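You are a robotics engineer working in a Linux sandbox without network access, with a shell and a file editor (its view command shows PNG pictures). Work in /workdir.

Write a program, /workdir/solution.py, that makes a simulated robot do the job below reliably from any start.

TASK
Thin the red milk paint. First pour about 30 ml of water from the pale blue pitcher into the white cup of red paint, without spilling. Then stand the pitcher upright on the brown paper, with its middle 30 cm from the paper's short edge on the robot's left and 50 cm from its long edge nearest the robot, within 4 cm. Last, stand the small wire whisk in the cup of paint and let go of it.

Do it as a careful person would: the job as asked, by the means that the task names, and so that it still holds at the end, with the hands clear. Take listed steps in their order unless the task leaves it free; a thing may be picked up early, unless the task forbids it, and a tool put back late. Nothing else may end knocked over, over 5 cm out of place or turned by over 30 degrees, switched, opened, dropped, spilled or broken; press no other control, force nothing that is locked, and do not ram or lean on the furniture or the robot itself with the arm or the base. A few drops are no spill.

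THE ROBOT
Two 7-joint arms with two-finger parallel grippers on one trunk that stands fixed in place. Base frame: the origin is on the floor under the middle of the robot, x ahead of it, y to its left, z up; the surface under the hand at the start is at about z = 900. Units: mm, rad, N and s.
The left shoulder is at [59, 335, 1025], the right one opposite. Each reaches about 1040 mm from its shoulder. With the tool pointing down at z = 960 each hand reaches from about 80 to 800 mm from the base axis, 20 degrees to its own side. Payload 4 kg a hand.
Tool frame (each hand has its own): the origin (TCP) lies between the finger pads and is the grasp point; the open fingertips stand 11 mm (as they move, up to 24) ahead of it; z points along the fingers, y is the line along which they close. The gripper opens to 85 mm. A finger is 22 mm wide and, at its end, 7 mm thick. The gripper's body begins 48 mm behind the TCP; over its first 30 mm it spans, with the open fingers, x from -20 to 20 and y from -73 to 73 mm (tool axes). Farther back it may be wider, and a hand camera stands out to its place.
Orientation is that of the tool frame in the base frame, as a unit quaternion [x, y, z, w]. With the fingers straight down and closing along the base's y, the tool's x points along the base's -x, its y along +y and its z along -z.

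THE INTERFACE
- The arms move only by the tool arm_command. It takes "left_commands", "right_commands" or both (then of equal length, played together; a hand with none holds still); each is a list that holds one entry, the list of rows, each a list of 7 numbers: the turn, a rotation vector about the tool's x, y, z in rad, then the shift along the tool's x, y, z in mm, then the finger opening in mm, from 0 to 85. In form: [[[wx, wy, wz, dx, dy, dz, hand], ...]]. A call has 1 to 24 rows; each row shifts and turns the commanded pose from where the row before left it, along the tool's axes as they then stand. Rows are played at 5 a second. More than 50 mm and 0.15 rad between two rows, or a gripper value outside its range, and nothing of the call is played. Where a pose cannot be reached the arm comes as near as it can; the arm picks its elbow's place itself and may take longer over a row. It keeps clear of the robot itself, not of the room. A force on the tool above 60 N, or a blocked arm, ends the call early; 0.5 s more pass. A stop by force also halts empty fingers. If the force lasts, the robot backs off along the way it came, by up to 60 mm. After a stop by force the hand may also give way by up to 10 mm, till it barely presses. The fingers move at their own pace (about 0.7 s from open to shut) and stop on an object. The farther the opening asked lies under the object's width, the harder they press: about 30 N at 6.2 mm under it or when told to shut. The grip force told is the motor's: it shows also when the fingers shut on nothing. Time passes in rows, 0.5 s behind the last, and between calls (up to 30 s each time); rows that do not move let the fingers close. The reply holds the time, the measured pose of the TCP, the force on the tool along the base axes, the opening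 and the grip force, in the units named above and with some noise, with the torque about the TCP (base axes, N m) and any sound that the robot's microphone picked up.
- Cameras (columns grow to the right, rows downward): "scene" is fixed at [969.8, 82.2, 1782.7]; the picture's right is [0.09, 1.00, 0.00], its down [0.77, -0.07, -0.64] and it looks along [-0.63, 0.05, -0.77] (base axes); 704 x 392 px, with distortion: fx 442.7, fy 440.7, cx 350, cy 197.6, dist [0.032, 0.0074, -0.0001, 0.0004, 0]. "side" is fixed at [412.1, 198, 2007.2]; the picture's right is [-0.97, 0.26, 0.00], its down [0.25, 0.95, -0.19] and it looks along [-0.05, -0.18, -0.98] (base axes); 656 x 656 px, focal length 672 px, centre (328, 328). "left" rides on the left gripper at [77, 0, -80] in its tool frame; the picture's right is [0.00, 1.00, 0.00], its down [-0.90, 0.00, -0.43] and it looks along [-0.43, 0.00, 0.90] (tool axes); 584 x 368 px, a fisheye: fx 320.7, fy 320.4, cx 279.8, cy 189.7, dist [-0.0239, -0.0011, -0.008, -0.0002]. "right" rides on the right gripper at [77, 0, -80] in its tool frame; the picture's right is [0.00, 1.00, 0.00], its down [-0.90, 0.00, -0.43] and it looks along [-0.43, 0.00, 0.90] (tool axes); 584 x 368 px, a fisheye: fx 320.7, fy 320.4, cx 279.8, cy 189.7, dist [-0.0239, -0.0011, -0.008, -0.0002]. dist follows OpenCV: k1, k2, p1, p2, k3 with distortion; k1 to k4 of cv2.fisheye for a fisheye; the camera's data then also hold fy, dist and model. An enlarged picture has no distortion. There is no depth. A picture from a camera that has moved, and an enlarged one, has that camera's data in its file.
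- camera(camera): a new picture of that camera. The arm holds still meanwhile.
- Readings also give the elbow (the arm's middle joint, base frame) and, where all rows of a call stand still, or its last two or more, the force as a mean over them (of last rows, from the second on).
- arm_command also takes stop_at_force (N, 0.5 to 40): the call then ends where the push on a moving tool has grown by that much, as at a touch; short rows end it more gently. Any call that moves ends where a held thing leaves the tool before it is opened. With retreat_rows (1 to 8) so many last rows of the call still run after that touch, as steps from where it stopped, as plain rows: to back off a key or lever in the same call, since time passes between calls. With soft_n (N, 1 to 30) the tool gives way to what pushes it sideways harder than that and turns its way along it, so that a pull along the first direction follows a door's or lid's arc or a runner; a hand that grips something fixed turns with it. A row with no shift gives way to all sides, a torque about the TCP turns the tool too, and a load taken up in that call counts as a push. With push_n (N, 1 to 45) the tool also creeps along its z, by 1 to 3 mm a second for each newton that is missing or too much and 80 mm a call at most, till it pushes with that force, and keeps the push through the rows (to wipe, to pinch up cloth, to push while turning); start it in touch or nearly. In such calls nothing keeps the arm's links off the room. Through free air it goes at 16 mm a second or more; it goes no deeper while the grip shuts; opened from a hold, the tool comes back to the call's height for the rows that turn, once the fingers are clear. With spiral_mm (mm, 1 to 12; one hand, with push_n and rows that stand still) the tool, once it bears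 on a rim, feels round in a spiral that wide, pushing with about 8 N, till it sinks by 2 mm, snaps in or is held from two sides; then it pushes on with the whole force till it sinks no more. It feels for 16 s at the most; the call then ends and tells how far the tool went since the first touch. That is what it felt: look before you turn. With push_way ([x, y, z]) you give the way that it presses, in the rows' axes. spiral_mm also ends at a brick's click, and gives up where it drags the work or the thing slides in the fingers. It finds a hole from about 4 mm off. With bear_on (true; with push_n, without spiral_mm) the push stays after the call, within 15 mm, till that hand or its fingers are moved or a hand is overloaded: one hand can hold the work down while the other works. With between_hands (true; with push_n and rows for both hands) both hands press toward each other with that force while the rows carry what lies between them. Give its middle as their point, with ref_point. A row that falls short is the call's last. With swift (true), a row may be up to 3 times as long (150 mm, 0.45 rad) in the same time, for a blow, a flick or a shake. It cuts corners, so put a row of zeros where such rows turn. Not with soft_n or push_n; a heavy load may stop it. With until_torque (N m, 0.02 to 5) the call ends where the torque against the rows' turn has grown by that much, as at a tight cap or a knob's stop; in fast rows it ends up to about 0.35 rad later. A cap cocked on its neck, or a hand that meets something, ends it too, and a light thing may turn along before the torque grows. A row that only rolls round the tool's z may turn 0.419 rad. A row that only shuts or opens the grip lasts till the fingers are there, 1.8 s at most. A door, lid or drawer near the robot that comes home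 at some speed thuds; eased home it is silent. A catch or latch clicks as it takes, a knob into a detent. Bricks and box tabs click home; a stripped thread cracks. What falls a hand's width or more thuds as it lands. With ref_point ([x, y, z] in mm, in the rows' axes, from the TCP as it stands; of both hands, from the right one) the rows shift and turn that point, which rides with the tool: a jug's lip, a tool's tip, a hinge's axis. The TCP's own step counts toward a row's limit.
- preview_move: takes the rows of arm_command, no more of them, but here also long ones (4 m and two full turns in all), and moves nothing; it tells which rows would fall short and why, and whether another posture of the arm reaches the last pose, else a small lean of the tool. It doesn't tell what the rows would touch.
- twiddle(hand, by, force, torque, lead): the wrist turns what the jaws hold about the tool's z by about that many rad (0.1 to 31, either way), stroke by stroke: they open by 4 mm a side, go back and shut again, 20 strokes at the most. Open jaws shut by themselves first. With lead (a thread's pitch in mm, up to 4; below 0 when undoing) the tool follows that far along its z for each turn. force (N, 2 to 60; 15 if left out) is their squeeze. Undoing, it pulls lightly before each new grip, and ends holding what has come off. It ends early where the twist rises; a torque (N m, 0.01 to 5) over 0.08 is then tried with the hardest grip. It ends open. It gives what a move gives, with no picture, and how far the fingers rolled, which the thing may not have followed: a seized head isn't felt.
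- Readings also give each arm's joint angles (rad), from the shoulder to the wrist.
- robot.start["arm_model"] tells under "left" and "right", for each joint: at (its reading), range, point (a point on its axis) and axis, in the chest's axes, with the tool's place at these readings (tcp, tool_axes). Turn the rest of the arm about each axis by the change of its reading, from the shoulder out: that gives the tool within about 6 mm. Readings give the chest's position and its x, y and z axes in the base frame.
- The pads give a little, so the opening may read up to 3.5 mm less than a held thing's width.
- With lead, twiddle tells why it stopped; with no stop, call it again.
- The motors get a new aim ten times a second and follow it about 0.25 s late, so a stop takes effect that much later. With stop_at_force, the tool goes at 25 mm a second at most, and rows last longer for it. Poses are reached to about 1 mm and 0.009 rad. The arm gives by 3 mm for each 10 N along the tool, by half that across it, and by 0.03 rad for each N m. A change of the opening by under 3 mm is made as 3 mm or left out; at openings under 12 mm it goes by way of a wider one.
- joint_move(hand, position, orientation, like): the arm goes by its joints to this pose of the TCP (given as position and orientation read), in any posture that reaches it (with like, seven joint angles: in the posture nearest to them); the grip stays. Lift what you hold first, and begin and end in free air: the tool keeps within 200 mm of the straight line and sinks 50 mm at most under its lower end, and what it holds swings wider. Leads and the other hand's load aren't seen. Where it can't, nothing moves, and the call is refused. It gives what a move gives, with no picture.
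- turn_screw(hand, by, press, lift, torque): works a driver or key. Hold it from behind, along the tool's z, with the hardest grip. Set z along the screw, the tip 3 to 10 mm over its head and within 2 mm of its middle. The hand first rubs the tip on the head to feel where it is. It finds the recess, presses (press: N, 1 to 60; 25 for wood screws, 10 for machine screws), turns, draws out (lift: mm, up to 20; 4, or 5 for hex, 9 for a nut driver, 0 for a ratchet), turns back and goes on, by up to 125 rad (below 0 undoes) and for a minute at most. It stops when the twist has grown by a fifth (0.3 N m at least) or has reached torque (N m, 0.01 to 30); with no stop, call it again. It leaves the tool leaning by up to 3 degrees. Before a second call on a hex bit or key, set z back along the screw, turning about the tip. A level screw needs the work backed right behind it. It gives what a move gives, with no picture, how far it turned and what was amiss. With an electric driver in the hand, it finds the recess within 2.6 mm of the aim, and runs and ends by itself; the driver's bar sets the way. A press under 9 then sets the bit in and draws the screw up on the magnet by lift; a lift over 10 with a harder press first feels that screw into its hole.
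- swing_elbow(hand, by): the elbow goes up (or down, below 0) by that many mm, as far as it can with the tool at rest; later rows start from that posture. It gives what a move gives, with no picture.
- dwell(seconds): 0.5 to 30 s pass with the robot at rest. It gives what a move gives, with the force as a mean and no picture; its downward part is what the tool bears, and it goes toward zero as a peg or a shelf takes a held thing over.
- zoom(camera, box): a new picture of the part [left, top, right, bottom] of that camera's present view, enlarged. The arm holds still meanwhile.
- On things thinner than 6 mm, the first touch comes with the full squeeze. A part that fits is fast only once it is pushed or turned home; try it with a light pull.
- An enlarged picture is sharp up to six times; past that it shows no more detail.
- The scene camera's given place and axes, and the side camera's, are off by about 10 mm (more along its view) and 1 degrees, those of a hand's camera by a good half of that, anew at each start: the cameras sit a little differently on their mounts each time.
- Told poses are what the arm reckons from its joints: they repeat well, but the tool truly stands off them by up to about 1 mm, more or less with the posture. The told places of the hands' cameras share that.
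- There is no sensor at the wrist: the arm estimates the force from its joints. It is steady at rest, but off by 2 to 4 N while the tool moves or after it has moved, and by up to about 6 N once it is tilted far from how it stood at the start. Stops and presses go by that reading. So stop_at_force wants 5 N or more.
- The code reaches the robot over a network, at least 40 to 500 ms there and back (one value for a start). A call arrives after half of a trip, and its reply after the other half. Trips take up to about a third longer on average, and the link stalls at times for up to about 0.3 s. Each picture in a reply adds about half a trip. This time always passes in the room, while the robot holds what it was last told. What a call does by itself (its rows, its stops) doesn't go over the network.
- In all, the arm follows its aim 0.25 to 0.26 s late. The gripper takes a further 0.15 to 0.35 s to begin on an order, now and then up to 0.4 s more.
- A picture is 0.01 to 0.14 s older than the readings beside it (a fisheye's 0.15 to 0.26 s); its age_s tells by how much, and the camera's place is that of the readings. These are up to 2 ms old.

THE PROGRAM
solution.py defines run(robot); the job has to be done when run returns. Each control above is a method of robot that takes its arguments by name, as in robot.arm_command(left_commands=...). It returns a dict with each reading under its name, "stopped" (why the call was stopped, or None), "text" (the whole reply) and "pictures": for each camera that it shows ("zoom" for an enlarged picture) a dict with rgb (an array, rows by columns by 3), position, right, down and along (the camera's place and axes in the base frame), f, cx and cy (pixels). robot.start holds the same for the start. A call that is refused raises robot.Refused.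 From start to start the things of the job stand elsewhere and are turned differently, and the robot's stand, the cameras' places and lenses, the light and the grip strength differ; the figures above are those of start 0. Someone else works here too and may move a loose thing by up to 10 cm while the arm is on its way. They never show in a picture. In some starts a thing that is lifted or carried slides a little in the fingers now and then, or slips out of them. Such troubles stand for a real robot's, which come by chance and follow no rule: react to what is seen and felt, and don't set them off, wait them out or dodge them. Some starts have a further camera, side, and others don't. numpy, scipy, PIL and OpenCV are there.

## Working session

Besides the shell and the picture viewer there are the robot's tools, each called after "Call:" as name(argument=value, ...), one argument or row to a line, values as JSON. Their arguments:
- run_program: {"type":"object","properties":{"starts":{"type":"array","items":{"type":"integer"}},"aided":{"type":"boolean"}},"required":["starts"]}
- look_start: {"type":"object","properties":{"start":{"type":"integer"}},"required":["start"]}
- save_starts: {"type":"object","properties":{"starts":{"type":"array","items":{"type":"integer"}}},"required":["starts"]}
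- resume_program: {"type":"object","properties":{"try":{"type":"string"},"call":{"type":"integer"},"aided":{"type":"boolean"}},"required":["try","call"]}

Start 0 reads:
time: 0.0
left_position: [329.5, 553.1, 1220.9]
left_orientation: [0.0, 1.0, 0.0, 0.0]
left_contact_force: [0.0, 0.0, 0.0]
left_moment: [0.0, 0.0, 0.0]
left_opening: 85.3
left_finger_force: 0.1
left_joint angles: [-0.243, 0.113, 0.546, 1.189, -0.061, 1.855, -2.374]
left_elbow: [108.1, 348.0, 1443.1]
right_position: [335.2, -171.2, 1185.7]
right_orientation: [0.003, 1.0, 0.004, -0.002]
right_contact_force: [0.0, 0.0, 0.0]
right_moment: [0.0, 0.0, 0.0]
right_opening: 85.3
right_finger_force: 0.1
right_joint angles: [0.538, 0.017, 0.026, 1.395, -0.009, 1.73, 2.623]
right_elbow: [69.1, -330.9, 1445.0]
chest position: [-0.1, -0.0, 1024.8]
chest axes: [[1.0, 0.0, 0.0], [0.0, 1.0, 0.0], [0.0, 0.0, 1.0]]
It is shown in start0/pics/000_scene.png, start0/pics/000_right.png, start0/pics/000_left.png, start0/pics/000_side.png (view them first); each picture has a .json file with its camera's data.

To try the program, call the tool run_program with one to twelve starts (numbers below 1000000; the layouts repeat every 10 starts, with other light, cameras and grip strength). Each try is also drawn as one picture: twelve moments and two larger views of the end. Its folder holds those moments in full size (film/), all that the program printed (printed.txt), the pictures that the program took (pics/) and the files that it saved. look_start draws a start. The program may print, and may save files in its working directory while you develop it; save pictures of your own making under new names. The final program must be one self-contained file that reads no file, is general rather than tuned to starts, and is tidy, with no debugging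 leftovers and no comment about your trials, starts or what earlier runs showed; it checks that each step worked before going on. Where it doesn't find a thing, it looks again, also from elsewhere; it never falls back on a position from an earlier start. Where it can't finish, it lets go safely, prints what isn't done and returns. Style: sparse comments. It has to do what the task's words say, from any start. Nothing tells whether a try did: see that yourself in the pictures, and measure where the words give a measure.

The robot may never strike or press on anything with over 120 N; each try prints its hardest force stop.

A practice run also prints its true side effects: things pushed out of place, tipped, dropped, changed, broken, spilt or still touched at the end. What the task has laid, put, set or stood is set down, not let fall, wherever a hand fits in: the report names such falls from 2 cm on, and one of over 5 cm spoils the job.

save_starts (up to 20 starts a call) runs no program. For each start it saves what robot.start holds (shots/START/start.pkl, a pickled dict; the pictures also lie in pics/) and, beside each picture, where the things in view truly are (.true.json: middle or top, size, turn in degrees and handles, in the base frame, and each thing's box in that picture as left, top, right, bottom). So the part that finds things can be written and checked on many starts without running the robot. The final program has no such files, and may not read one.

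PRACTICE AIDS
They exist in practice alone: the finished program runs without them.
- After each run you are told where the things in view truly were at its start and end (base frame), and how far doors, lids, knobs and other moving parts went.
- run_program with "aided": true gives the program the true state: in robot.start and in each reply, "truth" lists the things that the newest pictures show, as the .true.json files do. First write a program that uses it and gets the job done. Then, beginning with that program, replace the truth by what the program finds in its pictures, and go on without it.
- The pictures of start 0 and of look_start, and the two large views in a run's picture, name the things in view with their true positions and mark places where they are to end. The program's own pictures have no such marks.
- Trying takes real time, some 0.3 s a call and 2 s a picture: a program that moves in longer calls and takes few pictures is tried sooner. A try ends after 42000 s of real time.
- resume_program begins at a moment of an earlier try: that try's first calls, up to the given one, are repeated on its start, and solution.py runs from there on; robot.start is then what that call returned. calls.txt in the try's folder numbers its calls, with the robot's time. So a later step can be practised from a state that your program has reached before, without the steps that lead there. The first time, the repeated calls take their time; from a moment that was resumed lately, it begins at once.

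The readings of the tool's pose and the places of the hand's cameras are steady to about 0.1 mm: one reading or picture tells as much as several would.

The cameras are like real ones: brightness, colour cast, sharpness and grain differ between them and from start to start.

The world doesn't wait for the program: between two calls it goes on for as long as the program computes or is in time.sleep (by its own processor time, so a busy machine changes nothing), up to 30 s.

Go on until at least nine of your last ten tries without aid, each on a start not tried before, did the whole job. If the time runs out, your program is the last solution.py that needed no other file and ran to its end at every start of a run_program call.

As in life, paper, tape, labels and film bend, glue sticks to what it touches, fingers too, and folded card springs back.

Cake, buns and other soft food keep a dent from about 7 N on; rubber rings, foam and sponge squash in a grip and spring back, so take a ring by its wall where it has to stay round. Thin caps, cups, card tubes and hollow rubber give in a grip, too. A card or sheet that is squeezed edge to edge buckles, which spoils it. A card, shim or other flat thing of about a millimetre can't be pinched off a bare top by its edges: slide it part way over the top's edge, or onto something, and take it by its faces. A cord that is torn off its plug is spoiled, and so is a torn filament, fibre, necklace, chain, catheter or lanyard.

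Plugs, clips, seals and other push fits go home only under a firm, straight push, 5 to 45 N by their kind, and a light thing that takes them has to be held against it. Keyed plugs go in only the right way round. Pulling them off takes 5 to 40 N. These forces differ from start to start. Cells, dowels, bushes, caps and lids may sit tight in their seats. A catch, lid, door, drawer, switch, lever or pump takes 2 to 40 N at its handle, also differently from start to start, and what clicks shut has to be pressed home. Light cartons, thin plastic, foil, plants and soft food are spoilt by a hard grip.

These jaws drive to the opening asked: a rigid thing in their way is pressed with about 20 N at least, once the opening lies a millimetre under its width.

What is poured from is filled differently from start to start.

```bash
cd /workdir; ls -laR . | head -50; cat start0/pics/*.json; nproc; free -g; python3 -c "import sys,cv2,scipy,numpy;print(sys.version,cv2.__version__,scipy.__version__,numpy.__version__)"; pip list 2>/dev/null
```

```text
.:
total 16
drwxr-xr-x  4 agent agent 4096 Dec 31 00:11 .
drwxr-xr-x 22 root  root  4096 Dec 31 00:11 ..
drwxr-xr-x  2 agent agent 4096 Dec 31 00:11 pics
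drwxr-xr-x  3 agent agent 4096 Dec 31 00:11 start0

./pics:
total 8
drwxr-xr-x 2 agent agent 4096 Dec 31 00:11 .
drwxr-xr-x 4 agent agent 4096 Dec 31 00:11 ..

./start0:
total 12
drwxr-xr-x 3 agent agent 4096 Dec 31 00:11 .
drwxr-xr-x 4 agent agent 4096 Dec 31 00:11 ..
drwxr-xr-x 2 agent agent 4096 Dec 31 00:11 pics

./start0/pics:
total 1620
drwxr-xr-x 2 agent agent   4096 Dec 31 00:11 .
drwxr-xr-x 3 agent agent   4096 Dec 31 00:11 ..
-rw-r--r-- 1 agent agent    272 Jan  1  1970 000_left.json
-rw-r--r-- 1 agent agent 317728 Jan  1  1970 000_left.png
-rw-r--r-- 1 agent agent    269 Jan  1  1970 000_right.json
-rw-r--r-- 1 agent agent 333472 Jan  1  1970 000_right.png
-rw-r--r-- 1 agent agent    271 Jan  1  1970 000_scene.json
-rw-r--r-- 1 agent agent 404139 Jan  1  1970 000_scene.png
-rw-r--r-- 1 agent agent    194 Jan  1  1970 000_side.json
-rw-r--r-- 1 agent agent 571343 Jan  1  1970 000_side.png
{"position": [252.8, 553.1, 1299.8], "right": [0.0001, 1.0, -0.0012], "down": [0.9025, 0.0005, 0.4308], "along": [0.4308, -0.0012, -0.9025], "f": 320.7, "cx": 279.8, "cy": 189.7, "fy": 320.4, "dist": [-0.0239, -0.0011, -0.008, -0.0002], "model": "fisheye", "age_s": 0.211}{"position": [257.6, -171.1, 1265.9], "right": [0.006, 1.0, 0.005], "down": [0.9041, -0.0076, 0.4272], "along": [0.4272, 0.0019, -0.9041], "f": 320.7, "cx": 279.8, "cy": 189.7, "fy": 320.4, "dist": [-0.0239, -0.0011, -0.008, -0.0002], "model": "fisheye", "age_s": 0.21}{"position": [969.8, 82.2, 1782.7], "right": [0.0852, 0.9964, 0.0], "down": [0.7688, -0.0657, -0.6362], "along": [-0.6338, 0.0542, -0.7716], "f": 442.7, "cx": 350.0, "cy": 197.6, "fy": 440.7, "dist": [0.032, 0.0074, -0.0001, 0.0004, 0], "model": "radial", "age_s": 0.091}{"position": [412.1, 198.0, 2007.2], "right": [-0.9666, 0.2564, 0.0], "down":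 [0.2518, 0.9492, -0.1888], "along": [-0.0484, -0.1825, -0.982], "f": 672.1, "cx": 328.0, "cy": 328.0, "age_s": 0.08}2
               total        used        free      shared  buff/cache   available
Mem:               3           0           3           0           0           3
Swap:              0           0           0
3.13.15 (main, Aug  5 2026, 12:25:43) [GCC 15.3.0] 4.12.0 1.16.1 2.3.5
```

View /workdir/start0/pics/000_scene.png

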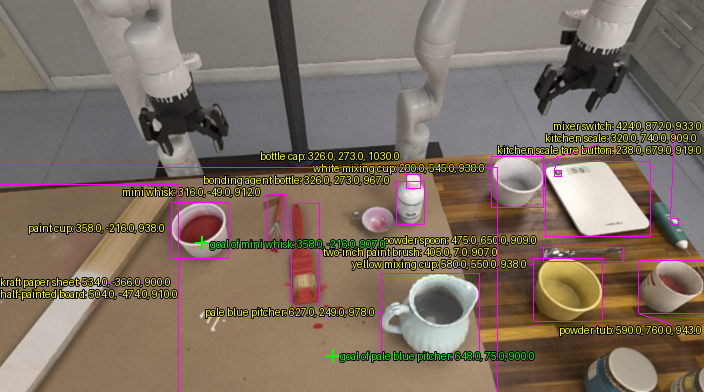

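View /workdir/start0/pics/000_side.png

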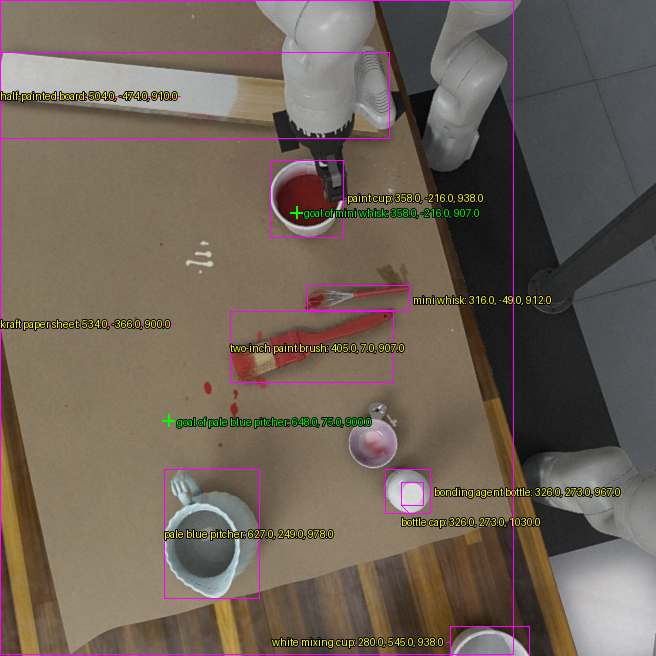

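View /workdir/start0/pics/000_left.png

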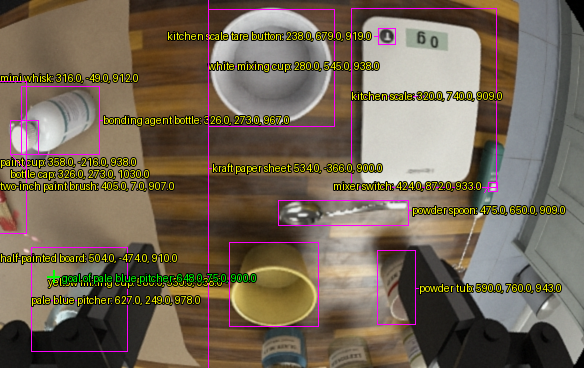

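View /workdir/start0/pics/000_right.png

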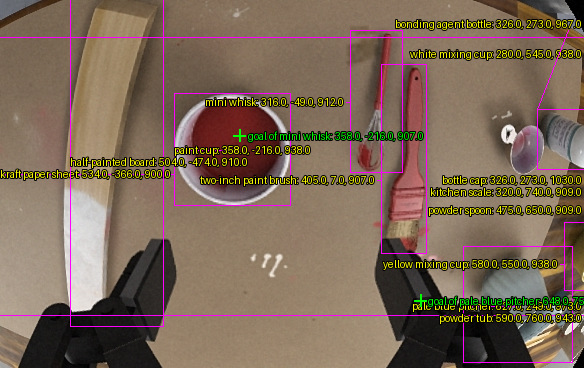

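Call:
save_starts(
  starts=[0,1,2,3,4,5,6,7,8,9,10,11,12,13,14,15,16,17,18,19],
)

```text
shots/0: start.pkl, pics/000_scene.true.json, pics/000_right.true.json, pics/000_left.true.json, pics/000_side.true.json
shots/1: start.pkl, pics/000_scene.true.json, pics/000_right.true.json, pics/000_left.true.json, pics/000_side.true.json
shots/2: start.pkl, pics/000_scene.true.json, pics/000_right.true.json, pics/000_left.true.json, pics/000_side.true.json
shots/3: start.pkl, pics/000_scene.true.json, pics/000_right.true.json, pics/000_left.true.json, pics/000_side.true.json
shots/4: start.pkl, pics/000_scene.true.json, pics/000_right.true.json, pics/000_left.true.json, pics/000_side.true.json
shots/5: start.pkl, pics/000_scene.true.json, pics/000_right.true.json, pics/000_left.true.json, pics/000_side.true.json
shots/6: start.pkl, pics/000_scene.true.json, pics/000_right.true.json, pics/000_left.true.json, pics/000_side.true.json
shots/7: start.pkl, pics/000_scene.true.json, pics/000_right.true.json, pics/000_left.true.json, pics/000_side.true.json
shots/8: start.pkl, pics/000_scene.true.json, pics/000_right.true.json, pics/000_left.true.json, pics/000_side.true.json
shots/9: start.pkl, pics/000_scene.true.json, pics/000_right.true.json, pics/000_left.true.json, pics/000_side.true.json
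shots/10: start.pkl, pics/000_scene.true.json, pics/000_right.true.json, pics/000_left.true.json, pics/000_side.true.json
shots/11: start.pkl, pics/000_scene.true.json, pics/000_right.true.json, pics/000_left.true.json, pics/000_side.true.json
shots/12: start.pkl, pics/000_scene.true.json, pics/000_right.true.json, pics/000_left.true.json, pics/000_side.true.json
shots/13: start.pkl, pics/000_scene.true.json, pics/000_right.true.json, pics/000_left.true.json, pics/000_side.true.json
shots/14: start.pkl, pics/000_scene.true.json, pics/000_right.true.json, pics/000_left.true.json, pics/000_side.true.json
shots/15: start.pkl, pics/000_scene.true.json, pics/000_right.true.json, pics/000_left.true.json, pics/000_side.true.json
shots/16: start.pkl, pics/000_scene.true.json, pics/000_right.true.json, pics/000_left.true.json, pics/000_side.true.json
shots/17: start.pkl, pics/000_scene.true.json, pics/000_right.true.json, pics/000_left.true.json, pics/000_side.true.json
shots/18: start.pkl, pics/000_scene.true.json, pics/000_right.true.json, pics/000_left.true.json, pics/000_side.true.json
shots/19: start.pkl, pics/000_scene.true.json, pics/000_right.true.json, pics/000_left.true.json, pics/000_side.true.json
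```

```bash
cd /workdir; ls shots/0 shots/0/pics shots/1/pics; cat shots/0/pics/000_scene.true.json; echo; python3 -c "
import pickle,numpy as np
d=pickle.load(open('shots/0/start.pkl','rb'))
for k,v in d.items():
    if k=='pictures':
        for c,p in v.items(): print(c,{a:(b.shape if a=='rgb' else b) for a,b in p.items()})
    else: print(repr(k),v)
"
```

```text
shots/0:
pics
start.pkl

shots/0/pics:
000_left.json
000_left.png
000_left.true.json
000_right.json
000_right.png
000_right.true.json
000_scene.json
000_scene.png
000_scene.true.json
000_side.json
000_side.png
000_side.true.json

shots/1/pics:
000_left.json
000_left.png
000_left.true.json
000_right.json
000_right.png
000_right.true.json
000_scene.json
000_scene.png
000_scene.true.json
000_side.json
000_side.png
000_side.true.json
{"time_s": 0.0, "things": [{"name": "pale blue pitcher", "centre": [627.0, 249.0, 978.0], "size": [182.0, 134.0, 156.0], "yaw": 99.0, "tilt": 0, "foot_top_z": [900.0, 1056.0], "handles": [[640.0, 167.0, 1000.0]], "box": [381, 273, 479, 357]}, {"name": "paint cup", "centre": [358.0, -216.0, 938.0], "size": [114.0, 111.0, 75.0], "yaw": -148.0, "tilt": 0, "foot_top_z": [900.0, 976.0], "box": [171, 202, 228, 258]}, {"name": "papered table top", "top": [540.0, -350.0, 900.0], "size": [1380.0, 700.0], "yaw": -90.0}, {"name": "mini whisk", "centre": [316.0, -49.0, 912.0], "size": [173.0, 33.0, 32.0], "yaw": -6.0, "tilt": 4, "foot_top_z": [889.0, 934.0], "box": [267, 194, 284, 248]}, {"name": "white mixing cup", "centre": [280.0, 545.0, 938.0], "size": [114.0, 111.0, 75.0], "yaw": -90.0, "tilt": 0, "foot_top_z": [900.0, 975.0], "box": [491, 156, 543, 207]}, {"name": "bottle cap", "centre": [326.0, 273.0, 1030.0], "size": [30.0, 30.0, 16.0], "yaw": -28.0, "tilt": 0, "foot_top_z": [1022.0,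 1038.0], "box": [406, 174, 420, 188]}, {"name": "kitchen scale tare button", "centre": [238.0, 679.0, 919.0], "handles": [[238.0, 679.0, 921.0]], "moves": "slides", "axis": [0.0, 0.0, -1.0], "now": -0.0, "shut_open": [0.0, 2.0], "box": [554, 170, 561, 176]}, {"name": "two-inch paint brush", "centre": [405.0, 7.0, 907.0], "size": [274.0, 52.0, 14.0], "yaw": 4.0, "tilt": 0, "foot_top_z": [900.0, 914.0], "box": [291, 203, 319, 305]}, {"name": "powder spoon", "centre": [475.0, 650.0, 909.0], "size": [189.0, 39.0, 18.0], "yaw": -87.0, "tilt": 0, "foot_top_z": [900.0, 918.0], "handles": [[474.0, 676.0, 908.0]], "box": [543, 247, 623, 261]}, {"name": "kitchen scale", "centre": [320.0, 740.0, 909.0], "size": [170.0, 220.0, 18.0], "yaw": -86.0, "tilt": 0, "foot_top_z": [900.0, 918.0], "box": [545, 161, 650, 236]}, {"name": "yellow mixing cup", "centre": [580.0, 550.0, 938.0], "size": [114.0, 111.0, 75.0], "yaw": -90.0, "tilt": 0, "foot_top_z": [900.0, 975.0], "box": [533, 258, 602, 321]}, {"name": "bonding agent bottle", "centre": [326.0, 273.0, 967.0], "size": [59.0, 59.0, 133.0], "yaw": -28.0, "tilt": 0, "foot_top_z": [900.0, 1033.0], "box": [396, 181, 424, 224]}, {"name": "kraft paper sheet", "centre": [534.0, -366.0, 900.0], "corners": [[887.0, -1094.0, 900.0], [888.0, 385.0, 900.0], [172.0, 361.0, 900.0], [165.0, -1089.0, 900.0]], "top_z": 900.0, "own_corners": [[172.0, 361.0, 900.0], [165.0, -1089.0, 900.0], [887.0, -1094.0, 900.0], [888.0, 385.0, 900.0]], "lies_open": 1.0, "box": [-17, 167, 497, 400]}, {"name": "powder tub", "centre": [590.0, 760.0, 943.0], "size": [80.0, 78.0, 85.0], "yaw": -55.0, "tilt": 0, "foot_top_z": [900.0, 985.0], "box": [638, 260, 704, 313]}, {"name": "mixer switch", "centre": [424.0, 872.0, 933.0], "handles": [[424.0, 872.0, 934.0]], "moves": "slides",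 "axis": [1.0, 0.0, 0.0], "now": 0.0, "shut_open": [0.0, 12.0], "box": [670, 218, 678, 224]}, {"name": "half-painted board", "centre": [504.0, -474.0, 910.0], "size": [701.0, 80.0, 19.0], "yaw": -21.0, "tilt": 0, "foot_top_z": [900.0, 919.0], "box": [-17, 184, 178, 400]}]}
'stopped' None
'text' time: 0.0
left_position: [329.5, 553.1, 1220.9]
left_orientation: [0.0, 1.0, 0.0, 0.0]
left_contact_force: [0.0, 0.0, 0.0]
left_moment: [0.0, 0.0, 0.0]
left_opening: 85.3
left_finger_force: 0.1
left_joint angles: [-0.243, 0.113, 0.546, 1.189, -0.061, 1.855, -2.374]
left_elbow: [108.1, 348.0, 1443.1]
right_position: [335.2, -171.2, 1185.7]
right_orientation: [0.003, 1.0, 0.004, -0.002]
right_contact_force: [0.0, 0.0, 0.0]
right_moment: [0.0, 0.0, 0.0]
right_opening: 85.3
right_finger_force: 0.1
right_joint angles: [0.538, 0.017, 0.026, 1.395, -0.009, 1.73, 2.623]
right_elbow: [69.1, -330.9, 1445.0]
chest position: [-0.1, -0.0, 1024.8]
chest axes: [[1.0, 0.0, 0.0], [0.0, 1.0, 0.0], [0.0, 0.0, 1.0]]
'time' 0.0
'left_position' [329.5, 553.1, 1220.9]
'left_orientation' [0.0, 1.0, 0.0, 0.0]
'left_contact_force' [0.0, 0.0, 0.0]
'left_moment' [0.0, 0.0, 0.0]
'left_opening' 85.3
'left_finger_force' 0.1
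'left_joint angles' [-0.243, 0.113, 0.546, 1.189, -0.061, 1.855, -2.374]
'left_elbow' [108.1, 348.0, 1443.1]
'right_position' [335.2, -171.2, 1185.7]
'right_orientation' [0.003, 1.0, 0.004, -0.002]
'right_contact_force' [0.0, 0.0, 0.0]
'right_moment' [0.0, 0.0, 0.0]
'right_opening' 85.3
'right_finger_force' 0.1
'right_joint angles' [0.538, 0.017, 0.026, 1.395, -0.009, 1.73, 2.623]
'right_elbow' [69.1, -330.9, 1445.0]
'chest position' [-0.1, -0.0, 1024.8]
'chest axes' [[1.0, 0.0, 0.0], [0.0, 1.0, 0.0], [0.0, 0.0, 1.0]]
scene {'position': array([ 969.8,   82.2, 1782.7]), 'right': array([0.0852, 0.9964, 0.    ]), 'down': array([ 0.7688, -0.0657, -0.6362]), 'along': array([-0.6338,  0.0542, -0.7716]), 'f': 442.7, 'cx': 350.0, 'cy': 197.6, 'fy': 440.7, 'dist': array([ 0.032 ,  0.0074, -0.0001,  0.0004,  0.    ]), 'model': 'radial', 'age_s': 0.091, 'rgb': (392, 704, 3)}
right {'position': array([ 257.6, -171.1, 1265.9]), 'right': array([0.006, 1.   , 0.005]), 'down': array([ 0.9041, -0.0076,  0.4272]), 'along': array([ 0.4272,  0.0019, -0.9041]), 'f': 320.7, 'cx': 279.8, 'cy': 189.7, 'fy': 320.4, 'dist': array([-0.0239, -0.0011, -0.008 , -0.0002]), 'model': 'fisheye', 'age_s': 0.21, 'rgb': (368, 584, 3)}
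left {'position': array([ 252.8,  553.1, 1299.8]), 'right': array([ 1.0e-04,  1.0e+00, -1.2e-03]), 'down': array([9.025e-01, 5.000e-04, 4.308e-01]), 'along': array([ 0.4308, -0.0012, -0.9025]), 'f': 320.7, 'cx': 279.8, 'cy': 189.7, 'fy': 320.4, 'dist': array([-0.0239, -0.0011, -0.008 , -0.0002]), 'model': 'fisheye', 'age_s': 0.211, 'rgb': (368, 584, 3)}
side {'position': array([ 412.1,  198. , 2007.2]), 'right': array([-0.9666,  0.2564,  0.    ]), 'down': array([ 0.2518,  0.9492, -0.1888]), 'along': array([-0.0484, -0.1825, -0.982 ]), 'f': 672.1, 'cx': 328.0, 'cy': 328.0, 'age_s': 0.08, 'rgb': (656, 656, 3)}
'arm_model' {'left': {'at': [-0.24208, 0.11275, 0.54611, 1.18927, -0.06091, 1.85494, -2.37365], 'range': [[-3.05433, 3.05433], [-2.19911, 2.19911], [-3.05433, 3.05433], [0.03491, 2.53073], [-3.05433, 3.05433], [-2.04204, 2.04204], [-3.05433, 3.05433]], 'point': [[60.0, 330.0, -128.4], [58.7, 335.2, 0.0], [80.2, 347.1, 209.0], [107.6, 348.2, 417.7], [256.0, 482.7, 475.9], [329.2, 553.3, 505.6], [329.4, 553.2, 338.2]], 'axis': [[0.0, 0.0, -1.0], [-0.2396, 0.9709, 0.0], [0.1092, 0.027, 0.9937], [-0.7058, 0.706, 0.0584], [0.6903, 0.6668, 0.2808], [-0.6948, 0.7192, -0.0001], [0.0004, 0.0003, -1.0]], 'slides': [False, False, False, False, False, False, False], 'tcp': [329.5, 553.2, 196.1], 'tool_axes': [[-1.0, -0.0001, -0.0004], [-0.0001, 1.0, 0.0003], [0.0004, 0.0003, -1.0]]}, 'right': {'at': [0.53704, 0.0171, 0.02601, 1.39452, -0.00785, 1.7298, 2.6234], 'range': [[-3.05433, 3.05433], [-2.19911, 2.19911], [-3.05433, 3.05433], [0.03491, 2.53073], [-3.05433, 3.05433], [-2.04204, 2.04204], [-3.05433, 3.05433]], 'point': [[60.0, -330.0, -128.4], [62.8, -334.6, 0.0], [69.1, -338.3, 210.3], [69.1, -330.9, 420.7], [245.5, -224.6, 453.7], [336.6, -173.3, 470.5], [335.9, -172.1, 303.1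]], 'axis': [[0.0, 0.0, 1.0], [-0.5116, 0.8592, 0.0], [-0.0147, -0.0087, -0.9999], [-0.4891, 0.8722, -0.0004], [-0.8612, -0.4829, -0.1585], [-0.4902, 0.8716, 0.0074], [0.0035, -0.0065, 1.0]], 'slides': [False, False, False, False, False, False, False], 'tcp': [335.4, -171.2, 161.0], 'tool_axes': [[-1.0, 0.0058, 0.0035], [0.0059, 1.0, 0.0065], [-0.0035, 0.0065, -1.0]]}}
```

```bash
cd /workdir; mkdir -p dev; cat > dev/summ.py <<'E'
import pickle,json,glob,numpy as np,sys
for s in map(int,sys.argv[1:]):
    d=pickle.load(open(f'shots/{s}/start.pkl','rb'))
    T={}
    for f in glob.glob(f'shots/{s}/pics/*.true.json'):
        for t in json.load(open(f))['things']: T[t['name']]=t
    print('==',s,list(d['pictures']),'L',d['left_position'],'R',d['right_position'],'chest',d['chest position'], 'scene',d['pictures']['scene']['position'],d['pictures']['scene']['f'],d['pictures']['scene']['rgb'].shape)
    for n in ['pale blue pitcher','paint cup','mini whisk','two-inch paint brush','bonding agent bottle','half-painted board','papered table top','kraft paper sheet','white mixing cup']:
        t=T.get(n)
        if t: print('  ',n,{k:v for k,v in t.items() if k not in('name','box','own_corners','lies_open','top_z')})
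    print('   others',[n for n in T])if s<2 else 0
E
python3 dev/summ.py $(seq 0 11)
```

```text
== 0 ['scene', 'right', 'left', 'side'] L [329.5, 553.1, 1220.9] R [335.2, -171.2, 1185.7] chest [-0.1, -0.0, 1024.8] scene [ 969.8   82.2 1782.7] 442.7 (392, 704, 3)
   pale blue pitcher {'centre': [627.0, 249.0, 978.0], 'size': [182.0, 134.0, 156.0], 'yaw': 99.0, 'tilt': 0, 'foot_top_z': [900.0, 1056.0], 'handles': [[640.0, 167.0, 1000.0]]}
   paint cup {'centre': [358.0, -216.0, 938.0], 'size': [114.0, 111.0, 75.0], 'yaw': -148.0, 'tilt': 0, 'foot_top_z': [900.0, 976.0]}
   mini whisk {'centre': [316.0, -49.0, 912.0], 'size': [173.0, 33.0, 32.0], 'yaw': -6.0, 'tilt': 4, 'foot_top_z': [889.0, 934.0]}
   two-inch paint brush {'centre': [405.0, 7.0, 907.0], 'size': [274.0, 52.0, 14.0], 'yaw': 4.0, 'tilt': 0, 'foot_top_z': [900.0, 914.0]}
   bonding agent bottle {'centre': [326.0, 273.0, 967.0], 'size': [59.0, 59.0, 133.0], 'yaw': -28.0, 'tilt': 0, 'foot_top_z': [900.0, 1033.0]}
   half-painted board {'centre': [504.0, -474.0, 910.0], 'size': [701.0, 80.0, 19.0], 'yaw': -21.0, 'tilt': 0, 'foot_top_z': [900.0, 919.0]}
   papered table top {'top': [540.0, -350.0, 900.0], 'size': [1380.0, 700.0], 'yaw': -90.0}
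   kraft paper sheet {'centre': [534.0, -366.0, 900.0], 'corners': [[887.0, -1094.0, 900.0], [888.0, 385.0, 900.0], [172.0, 361.0, 900.0], [165.0, -1089.0, 900.0]]}
   white mixing cup {'centre': [280.0, 545.0, 938.0], 'size': [114.0, 111.0, 75.0], 'yaw': -90.0, 'tilt': 0, 'foot_top_z': [900.0, 975.0]}
   others ['pale blue pitcher', 'paint cup', 'papered table top', 'mini whisk', 'white mixing cup', 'bottle cap', 'kitchen scale tare button', 'two-inch paint brush', 'powder spoon', 'kitchen scale', 'yellow mixing cup', 'bonding agent bottle', 'kraft paper sheet', 'powder tub', 'mixer switch', 'half-painted board']
== 1 ['scene', 'right', 'left', 'side'] L [304.3, 221.8, 1227.6] R [364.5, -93.7, 1185.7] chest [0.0, -0.0, 1025.0] scene [ 730.7  525.9 1765.9] 453.2 (392, 704, 3)
   pale blue pitcher {'centre': [510.0, 370.0, 978.0], 'size': [182.0, 134.0, 156.0], 'yaw': 89.0, 'tilt': 0, 'foot_top_z': [900.0, 1056.0], 'handles': [[508.0, 287.0, 1000.0]]}
   paint cup {'centre': [502.0, -71.0, 938.0], 'size': [114.0, 111.0, 75.0], 'yaw': -75.0, 'tilt': 0, 'foot_top_z': [900.0, 976.0]}
   mini whisk {'centre': [316.0, 1.0, 912.0], 'size': [173.0, 33.0, 32.0], 'yaw': -6.0, 'tilt': 4, 'foot_top_z': [889.0, 934.0]}
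   two-inch paint brush {'centre': [405.0, 57.0, 907.0], 'size': [274.0, 52.0, 14.0], 'yaw': 4.0, 'tilt': 0, 'foot_top_z': [900.0, 914.0]}
   bonding agent bottle {'centre': [326.0, 323.0, 967.0], 'size': [59.0, 59.0, 133.0], 'yaw': -28.0, 'tilt': 0, 'foot_top_z': [900.0, 1033.0]}
   papered table top {'top': [540.0, -300.0, 900.0], 'size': [1380.0, 700.0], 'yaw': -90.0}
   kraft paper sheet {'centre': [534.0, -316.0, 900.0], 'corners': [[887.0, -1044.0, 900.0], [888.0, 435.0, 900.0], [172.0, 411.0, 900.0], [165.0, -1039.0, 900.0]]}
   others ['pale blue pitcher', 'paint cup', 'papered table top', 'mini whisk', 'bottle cap', 'bonding agent bottle', 'used measuring scoop', 'two-inch paint brush', 'kraft paper sheet']
== 2 ['scene', 'right', 'left', 'side'] L [367.6, 79.9, 1186.2] R [307.4, -216.8, 1241.9] chest [0.1, 0.1, 1024.6] scene [ 883.8  452.5 1523.6] 521.6 (392, 704, 3)
   pale blue pitcher {'centre': [535.0, 141.0, 978.0], 'size': [182.0, 134.0, 156.0], 'yaw': -105.0, 'tilt': 0, 'foot_top_z': [900.0, 1056.0], 'handles': [[556.0, 221.0, 1000.0]]}
   paint cup {'centre': [521.0, -184.0, 938.0], 'size': [114.0, 111.0, 75.0], 'yaw': 108.0, 'tilt': 0, 'foot_top_z': [900.0, 976.0]}
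   mini whisk {'centre': [316.0, -99.0, 912.0], 'size': [173.0, 33.0, 32.0], 'yaw': -6.0, 'tilt': 4, 'foot_top_z': [889.0, 934.0]}
   two-inch paint brush {'centre': [405.0, -43.0, 907.0], 'size': [274.0, 52.0, 14.0], 'yaw': 4.0, 'tilt': 0, 'foot_top_z': [900.0, 914.0]}
   bonding agent bottle {'centre': [326.0, 223.0, 967.0], 'size': [59.0, 59.0, 133.0], 'yaw': -28.0, 'tilt': 0, 'foot_top_z': [900.0, 1033.0]}
   papered table top {'top': [540.0, -400.0, 900.0], 'size': [1380.0, 700.0], 'yaw': -90.0}
== 3 ['scene', 'right', 'left', 'side'] L [341.3, 538.3, 1185.7] R [379.3, -258.7, 1185.9] chest [-0.1, 0.0, 1024.8] scene [1329.   493.4 1968.3] 521.6 (392, 704, 3)
   pale blue pitcher {'centre': [673.0, 237.0, 978.0], 'size': [182.0, 134.0, 156.0], 'yaw': -136.0, 'tilt': 0, 'foot_top_z': [900.0, 1056.0], 'handles': [[733.0, 294.0, 1000.0]]}
   paint cup {'centre': [195.0, -198.0, 938.0], 'size': [114.0, 111.0, 75.0], 'yaw': 92.0, 'tilt': 0, 'foot_top_z': [900.0, 976.0]}
   mini whisk {'centre': [316.0, -99.0, 912.0], 'size': [173.0, 33.0, 32.0], 'yaw': -6.0, 'tilt': 4, 'foot_top_z': [889.0, 934.0]}
   two-inch paint brush {'centre': [405.0, -43.0, 907.0], 'size': [274.0, 52.0, 14.0], 'yaw': 4.0, 'tilt': 0, 'foot_top_z': [900.0, 914.0]}
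   bonding agent bottle {'centre': [326.0, 223.0, 967.0], 'size': [59.0, 59.0, 133.0], 'yaw': -28.0, 'tilt': 0, 'foot_top_z': [900.0, 1033.0]}
   papered table top {'top': [540.0, -400.0, 900.0], 'size': [1380.0, 700.0], 'yaw': -90.0}
   kraft paper sheet {'centre': [534.0, -416.0, 900.0], 'corners': [[887.0, -1144.0, 900.0], [888.0, 335.0, 900.0], [172.0, 311.0, 900.0], [165.0, -1139.0, 900.0]]}
   white mixing cup {'centre': [280.0, 495.0, 938.0], 'size': [114.0, 111.0, 75.0], 'yaw': -90.0, 'tilt': 0, 'foot_top_z': [900.0, 975.0]}
== 4 ['scene', 'right', 'left', 'side'] L [302.4, 582.7, 1186.4] R [349.1, -140.3, 1185.8] chest [0.1, -0.1, 1024.8] scene [1086.3 -295.9 2033. ] 521.6 (392, 704, 3)
   pale blue pitcher {'centre': [568.0, 288.0, 978.0], 'size': [182.0, 134.0, 156.0], 'yaw': 160.0, 'tilt': 0, 'foot_top_z': [900.0, 1056.0], 'handles': [[646.0, 259.0, 1000.0]]}
   paint cup {'centre': [498.0, -144.0, 938.0], 'size': [114.0, 111.0, 75.0], 'yaw': 154.0, 'tilt': 0, 'foot_top_z': [900.0, 976.0]}
   mini whisk {'centre': [316.0, 1.0, 912.0], 'size': [173.0, 33.0, 32.0], 'yaw': -6.0, 'tilt': 4, 'foot_top_z': [889.0, 934.0]}
   two-inch paint brush {'centre': [405.0, 57.0, 907.0], 'size': [274.0, 52.0, 14.0], 'yaw': 4.0, 'tilt': 0, 'foot_top_z': [900.0, 914.0]}
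   bonding agent bottle {'centre': [326.0, 323.0, 967.0], 'size': [59.0, 59.0, 133.0], 'yaw': -28.0, 'tilt': 0, 'foot_top_z': [900.0, 1033.0]}
   half-painted board {'centre': [504.0, -425.0, 910.0], 'size': [701.0, 80.0, 19.0], 'yaw': -21.0, 'tilt': 0, 'foot_top_z': [900.0, 919.0]}
   papered table top {'top': [540.0, -300.0, 900.0], 'size': [1380.0, 700.0], 'yaw': -90.0}
   kraft paper sheet {'centre': [534.0, -316.0, 900.0], 'corners': [[887.0, -1044.0, 900.0], [888.0, 435.0, 900.0], [172.0, 411.0, 900.0], [165.0, -1039.0, 900.0]]}
   white mixing cup {'centre': [280.0, 595.0, 938.0], 'size': [114.0, 111.0, 75.0], 'yaw': -90.0, 'tilt': 0, 'foot_top_z': [900.0, 975.0]}
== 5 ['scene', 'right', 'left', 'side'] L [337.7, 543.7, 1185.3] R [388.5, -246.6, 1186.1] chest [0.0, 0.1, 1024.8] scene [ 994.6 -171.1 1632.9] 521.2 (392, 704, 3)
   pale blue pitcher {'centre': [552.0, 197.0, 978.0], 'size': [182.0, 134.0, 156.0], 'yaw': 75.0, 'tilt': 0, 'foot_top_z': [900.0, 1056.0], 'handles': [[531.0, 117.0, 1000.0]]}
   paint cup {'centre': [357.0, -229.0, 938.0], 'size': [114.0, 111.0, 75.0], 'yaw': -89.0, 'tilt': 0, 'foot_top_z': [900.0, 976.0]}
   mini whisk {'centre': [316.0, -49.0, 912.0], 'size': [173.0, 33.0, 32.0], 'yaw': -6.0, 'tilt': 4, 'foot_top_z': [889.0, 934.0]}
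   two-inch paint brush {'centre': [405.0, 7.0, 907.0], 'size': [274.0, 52.0, 14.0], 'yaw': 4.0, 'tilt': 0, 'foot_top_z': [900.0, 914.0]}
   bonding agent bottle {'centre': [326.0, 273.0, 967.0], 'size': [59.0, 59.0, 133.0], 'yaw': -28.0, 'tilt': 0, 'foot_top_z': [900.0, 1033.0]}
   half-painted board {'centre': [504.0, -475.0, 910.0], 'size': [701.0, 80.0, 19.0], 'yaw': -21.0, 'tilt': 0, 'foot_top_z': [900.0, 919.0]}
   papered table top {'top': [540.0, -350.0, 900.0], 'size': [1380.0, 700.0], 'yaw': -90.0}
   kraft paper sheet {'centre': [534.0, -366.0, 900.0], 'corners': [[887.0, -1094.0, 900.0], [888.0, 385.0, 900.0], [172.0, 361.0, 900.0], [165.0, -1089.0, 900.0]]}
   white mixing cup {'centre': [280.0, 545.0, 938.0], 'size': [114.0, 111.0, 75.0], 'yaw': -90.0, 'tilt': 0, 'foot_top_z': [900.0, 975.0]}
== 6 ['scene', 'right', 'left', 'side'] L [316.9, 568.5, 1217.2] R [340.5, -159.0, 1186.1] chest [0.1, -0.0, 1024.9] scene [ 722.8  739.7 1801.6] 422.9 (392, 704, 3)
   pale blue pitcher {'centre': [621.0, 328.0, 978.0], 'size': [182.0, 134.0, 156.0], 'yaw': 39.0, 'tilt': 0, 'foot_top_z': [900.0, 1056.0], 'handles': [[557.0, 275.0, 1000.0]]}
   paint cup {'centre': [225.0, -186.0, 938.0], 'size': [114.0, 111.0, 75.0], 'yaw': -66.0, 'tilt': 0, 'foot_top_z': [900.0, 976.0]}
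   mini whisk {'centre': [316.0, -49.0, 912.0], 'size': [173.0, 33.0, 32.0], 'yaw': -6.0, 'tilt': 4, 'foot_top_z': [889.0, 934.0]}
   two-inch paint brush {'centre': [405.0, 7.0, 907.0], 'size': [274.0, 52.0, 14.0], 'yaw': 4.0, 'tilt': 0, 'foot_top_z': [900.0, 914.0]}
   bonding agent bottle {'centre': [326.0, 273.0, 967.0], 'size': [59.0, 59.0, 133.0], 'yaw': -28.0, 'tilt': 0, 'foot_top_z': [900.0, 1033.0]}
   papered table top {'top': [540.0, -350.0, 900.0], 'size': [1380.0, 700.0], 'yaw': -90.0}
   kraft paper sheet {'centre': [534.0, -366.0, 900.0], 'corners': [[887.0, -1094.0, 900.0], [888.0, 385.0, 900.0], [172.0, 361.0, 900.0], [165.0, -1089.0, 900.0]]}
   white mixing cup {'centre': [280.0, 545.0, 938.0], 'size': [114.0, 111.0, 75.0], 'yaw': -90.0, 'tilt': 0, 'foot_top_z': [900.0, 975.0]}
== 7 ['scene', 'right', 'left', 'side'] L [327.1, 185.1, 1185.5] R [343.5, -153.0, 1186.0] chest [-0.0, 0.1, 1024.8] scene [1169.9  292.  1600.8] 399.8 (392, 704, 3)
   pale blue pitcher {'centre': [745.0, 215.0, 978.0], 'size': [182.0, 134.0, 156.0], 'yaw': -170.0, 'tilt': 0, 'foot_top_z': [900.0, 1056.0], 'handles': [[827.0, 229.0, 1000.0]]}
   paint cup {'centre': [247.0, -120.0, 938.0], 'size': [114.0, 111.0, 75.0], 'yaw': 138.0, 'tilt': 0, 'foot_top_z': [900.0, 976.0]}
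   mini whisk {'centre': [366.0, 1.0, 912.0], 'size': [173.0, 33.0, 32.0], 'yaw': -6.0, 'tilt': 4, 'foot_top_z': [889.0, 934.0]}
   two-inch paint brush {'centre': [455.0, 57.0, 907.0], 'size': [274.0, 52.0, 14.0], 'yaw': 4.0, 'tilt': 0, 'foot_top_z': [900.0, 914.0]}
   bonding agent bottle {'centre': [376.0, 323.0, 967.0], 'size': [59.0, 59.0, 133.0], 'yaw': -28.0, 'tilt': 0, 'foot_top_z': [900.0, 1033.0]}
   half-painted board {'centre': [554.0, -425.0, 910.0], 'size': [701.0, 80.0, 19.0], 'yaw': -21.0, 'tilt': 0, 'foot_top_z': [900.0, 919.0]}
   papered table top {'top': [590.0, -300.0, 900.0], 'size': [1380.0, 700.0], 'yaw': -90.0}
   kraft paper sheet {'centre': [584.0, -316.0, 900.0], 'corners': [[937.0, -1044.0, 900.0], [938.0, 435.0, 900.0], [222.0, 411.0, 900.0], [215.0, -1039.0, 900.0]]}
== 8 ['scene', 'right', 'left', 'side'] L [305.5, 579.5, 1210.3] R [363.4, -97.6, 1214.6] chest [-0.1, 0.1, 1024.8] scene [ 625.5  763.9 1835.5] 450.3 (392, 704, 3)
   pale blue pitcher {'centre': [647.0, 269.0, 978.0], 'size': [182.0, 134.0, 156.0], 'yaw': -70.0, 'tilt': 0, 'foot_top_z': [900.0, 1056.0], 'handles': [[619.0, 347.0, 1000.0]]}
   paint cup {'centre': [291.0, -153.0, 938.0], 'size': [114.0, 111.0, 75.0], 'yaw': 99.0, 'tilt': 0, 'foot_top_z': [900.0, 976.0]}
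   mini whisk {'centre': [316.0, 1.0, 912.0], 'size': [173.0, 33.0, 32.0], 'yaw': -6.0, 'tilt': 4, 'foot_top_z': [889.0, 934.0]}
   two-inch paint brush {'centre': [405.0, 57.0, 907.0], 'size': [274.0, 52.0, 14.0], 'yaw': 4.0, 'tilt': 0, 'foot_top_z': [900.0, 914.0]}
   bonding agent bottle {'centre': [326.0, 323.0, 967.0], 'size': [59.0, 59.0, 133.0], 'yaw': -28.0, 'tilt': 0, 'foot_top_z': [900.0, 1033.0]}
   papered table top {'top': [540.0, -300.0, 900.0], 'size': [1380.0, 700.0], 'yaw': -90.0}
   kraft paper sheet {'centre': [534.0, -316.0, 900.0], 'corners': [[887.0, -1044.0, 900.0], [888.0, 435.0, 900.0], [172.0, 411.0, 900.0], [165.0, -1039.0, 900.0]]}
   white mixing cup {'centre': [280.0, 595.0, 938.0], 'size': [114.0, 111.0, 75.0], 'yaw': -90.0, 'tilt': 0, 'foot_top_z': [900.0, 975.0]}
== 9 ['scene', 'right', 'left', 'side'] L [331.1, 549.9, 1186.1] R [325.6, -188.4, 1185.9] chest [0.1, 0.1, 1024.8] scene [ 774.6 1051.7 1909.8] 521.6 (392, 704, 3)
   pale blue pitcher {'centre': [562.0, 248.0, 978.0], 'size': [182.0, 134.0, 156.0], 'yaw': -61.0, 'tilt': 0, 'foot_top_z': [900.0, 1056.0], 'handles': [[521.0, 320.0, 1000.0]]}
   paint cup {'centre': [524.0, -175.0, 938.0], 'size': [114.0, 111.0, 75.0], 'yaw': -102.0, 'tilt': 0, 'foot_top_z': [900.0, 976.0]}
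   mini whisk {'centre': [316.0, -99.0, 912.0], 'size': [173.0, 33.0, 32.0], 'yaw': -6.0, 'tilt': 4, 'foot_top_z': [889.0, 934.0]}
   two-inch paint brush {'centre': [405.0, -43.0, 907.0], 'size': [274.0, 52.0, 14.0], 'yaw': 4.0, 'tilt': 0, 'foot_top_z': [900.0, 914.0]}
   bonding agent bottle {'centre': [326.0, 223.0, 967.0], 'size': [59.0, 59.0, 133.0], 'yaw': -28.0, 'tilt': 0, 'foot_top_z': [900.0, 1033.0]}
   papered table top {'top': [540.0, -400.0, 900.0], 'size': [1380.0, 700.0], 'yaw': -90.0}
   kraft paper sheet {'centre': [534.0, -416.0, 900.0], 'corners': [[887.0, -1144.0, 900.0], [888.0, 335.0, 900.0], [172.0, 311.0, 900.0], [165.0, -1139.0, 900.0]]}
   white mixing cup {'centre': [280.0, 495.0, 938.0], 'size': [114.0, 111.0, 75.0], 'yaw': -90.0, 'tilt': 0, 'foot_top_z': [900.0, 975.0]}
== 10 ['scene', 'right', 'left', 'side'] L [359.7, 107.7, 1224.8] R [338.0, -164.7, 1186.0] chest [0.1, 0.0, 1024.7] scene [ 935.5  619.1 1963.9] 516.8 (392, 704, 3)
   pale blue pitcher {'centre': [627.0, 249.0, 978.0], 'size': [182.0, 134.0, 156.0], 'yaw': 99.0, 'tilt': 0, 'foot_top_z': [900.0, 1056.0], 'handles': [[640.0, 167.0, 1000.0]]}
   paint cup {'centre': [358.0, -216.0, 938.0], 'size': [114.0, 111.0, 75.0], 'yaw': -148.0, 'tilt': 0, 'foot_top_z': [900.0, 976.0]}
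   mini whisk {'centre': [316.0, -49.0, 912.0], 'size': [173.0, 33.0, 32.0], 'yaw': -6.0, 'tilt': 4, 'foot_top_z': [889.0, 934.0]}
   two-inch paint brush {'centre': [405.0, 7.0, 907.0], 'size': [274.0, 52.0, 14.0], 'yaw': 4.0, 'tilt': 0, 'foot_top_z': [900.0, 914.0]}
   bonding agent bottle {'centre': [326.0, 273.0, 967.0], 'size': [59.0, 59.0, 133.0], 'yaw': -28.0, 'tilt': 0, 'foot_top_z': [900.0, 1033.0]}
   half-painted board {'centre': [504.0, -475.0, 910.0], 'size': [701.0, 80.0, 19.0], 'yaw': -21.0, 'tilt': 0, 'foot_top_z': [900.0, 919.0]}
   papered table top {'top': [540.0, -350.0, 900.0], 'size': [1380.0, 700.0], 'yaw': -90.0}
   kraft paper sheet {'centre': [534.0, -366.0, 900.0], 'corners': [[887.0, -1094.0, 900.0], [888.0, 385.0, 900.0], [172.0, 361.0, 900.0], [165.0, -1089.0, 900.0]]}
== 11 ['scene', 'right', 'left', 'side'] L [311.1, 211.6, 1219.6] R [353.8, -128.0, 1186.2] chest [0.2, 0.2, 1024.9] scene [ 861.5  102.7 1775.6] 453.9 (392, 704, 3)
   pale blue pitcher {'centre': [510.0, 370.0, 978.0], 'size': [182.0, 134.0, 156.0], 'yaw': 89.0, 'tilt': 0, 'foot_top_z': [900.0, 1056.0], 'handles': [[508.0, 287.0, 1000.0]]}
   paint cup {'centre': [502.0, -71.0, 938.0], 'size': [114.0, 111.0, 75.0], 'yaw': -75.0, 'tilt': 0, 'foot_top_z': [900.0, 976.0]}
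   mini whisk {'centre': [316.0, 1.0, 912.0], 'size': [173.0, 33.0, 32.0], 'yaw': -6.0, 'tilt': 4, 'foot_top_z': [889.0, 934.0]}
   two-inch paint brush {'centre': [405.0, 57.0, 907.0], 'size': [274.0, 52.0, 14.0], 'yaw': 4.0, 'tilt': 0, 'foot_top_z': [900.0, 914.0]}
   bonding agent bottle {'centre': [326.0, 323.0, 967.0], 'size': [59.0, 59.0, 133.0], 'yaw': -28.0, 'tilt': 0, 'foot_top_z': [900.0, 1033.0]}
   half-painted board {'centre': [504.0, -424.0, 910.0], 'size': [701.0, 80.0, 19.0], 'yaw': -21.0, 'tilt': 0, 'foot_top_z': [900.0, 919.0]}
   papered table top {'top': [540.0, -300.0, 900.0], 'size': [1380.0, 700.0], 'yaw': -90.0}
   kraft paper sheet {'centre': [534.0, -316.0, 900.0], 'corners': [[887.0, -1044.0, 900.0], [888.0, 435.0, 900.0], [172.0, 411.0, 900.0], [165.0, -1039.0, 900.0]]}
```

```bash
cd /workdir; python3 -c "
import pickle,numpy as np,cv2
ims=[]
for s in range(10):
    d=pickle.load(open(f'shots/{s}/start.pkl','rb'))
    im=d['pictures']['scene']['rgb'][...,::-1].copy()
    im=cv2.resize(im,(704,392))
    cv2.putText(im,str(s),(5,25),0,1,(0,255,255),2)
    ims.append(im)
cv2.imwrite('dev/sc_a.png',np.vstack([np.hstack(ims[i:i+2]) for i in (0,2,4)]))
cv2.imwrite('dev/sc_b.png',np.vstack([np.hstack(ims[i:i+2]) for i in (6,8)]))
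"
```

```text
(no output)
```

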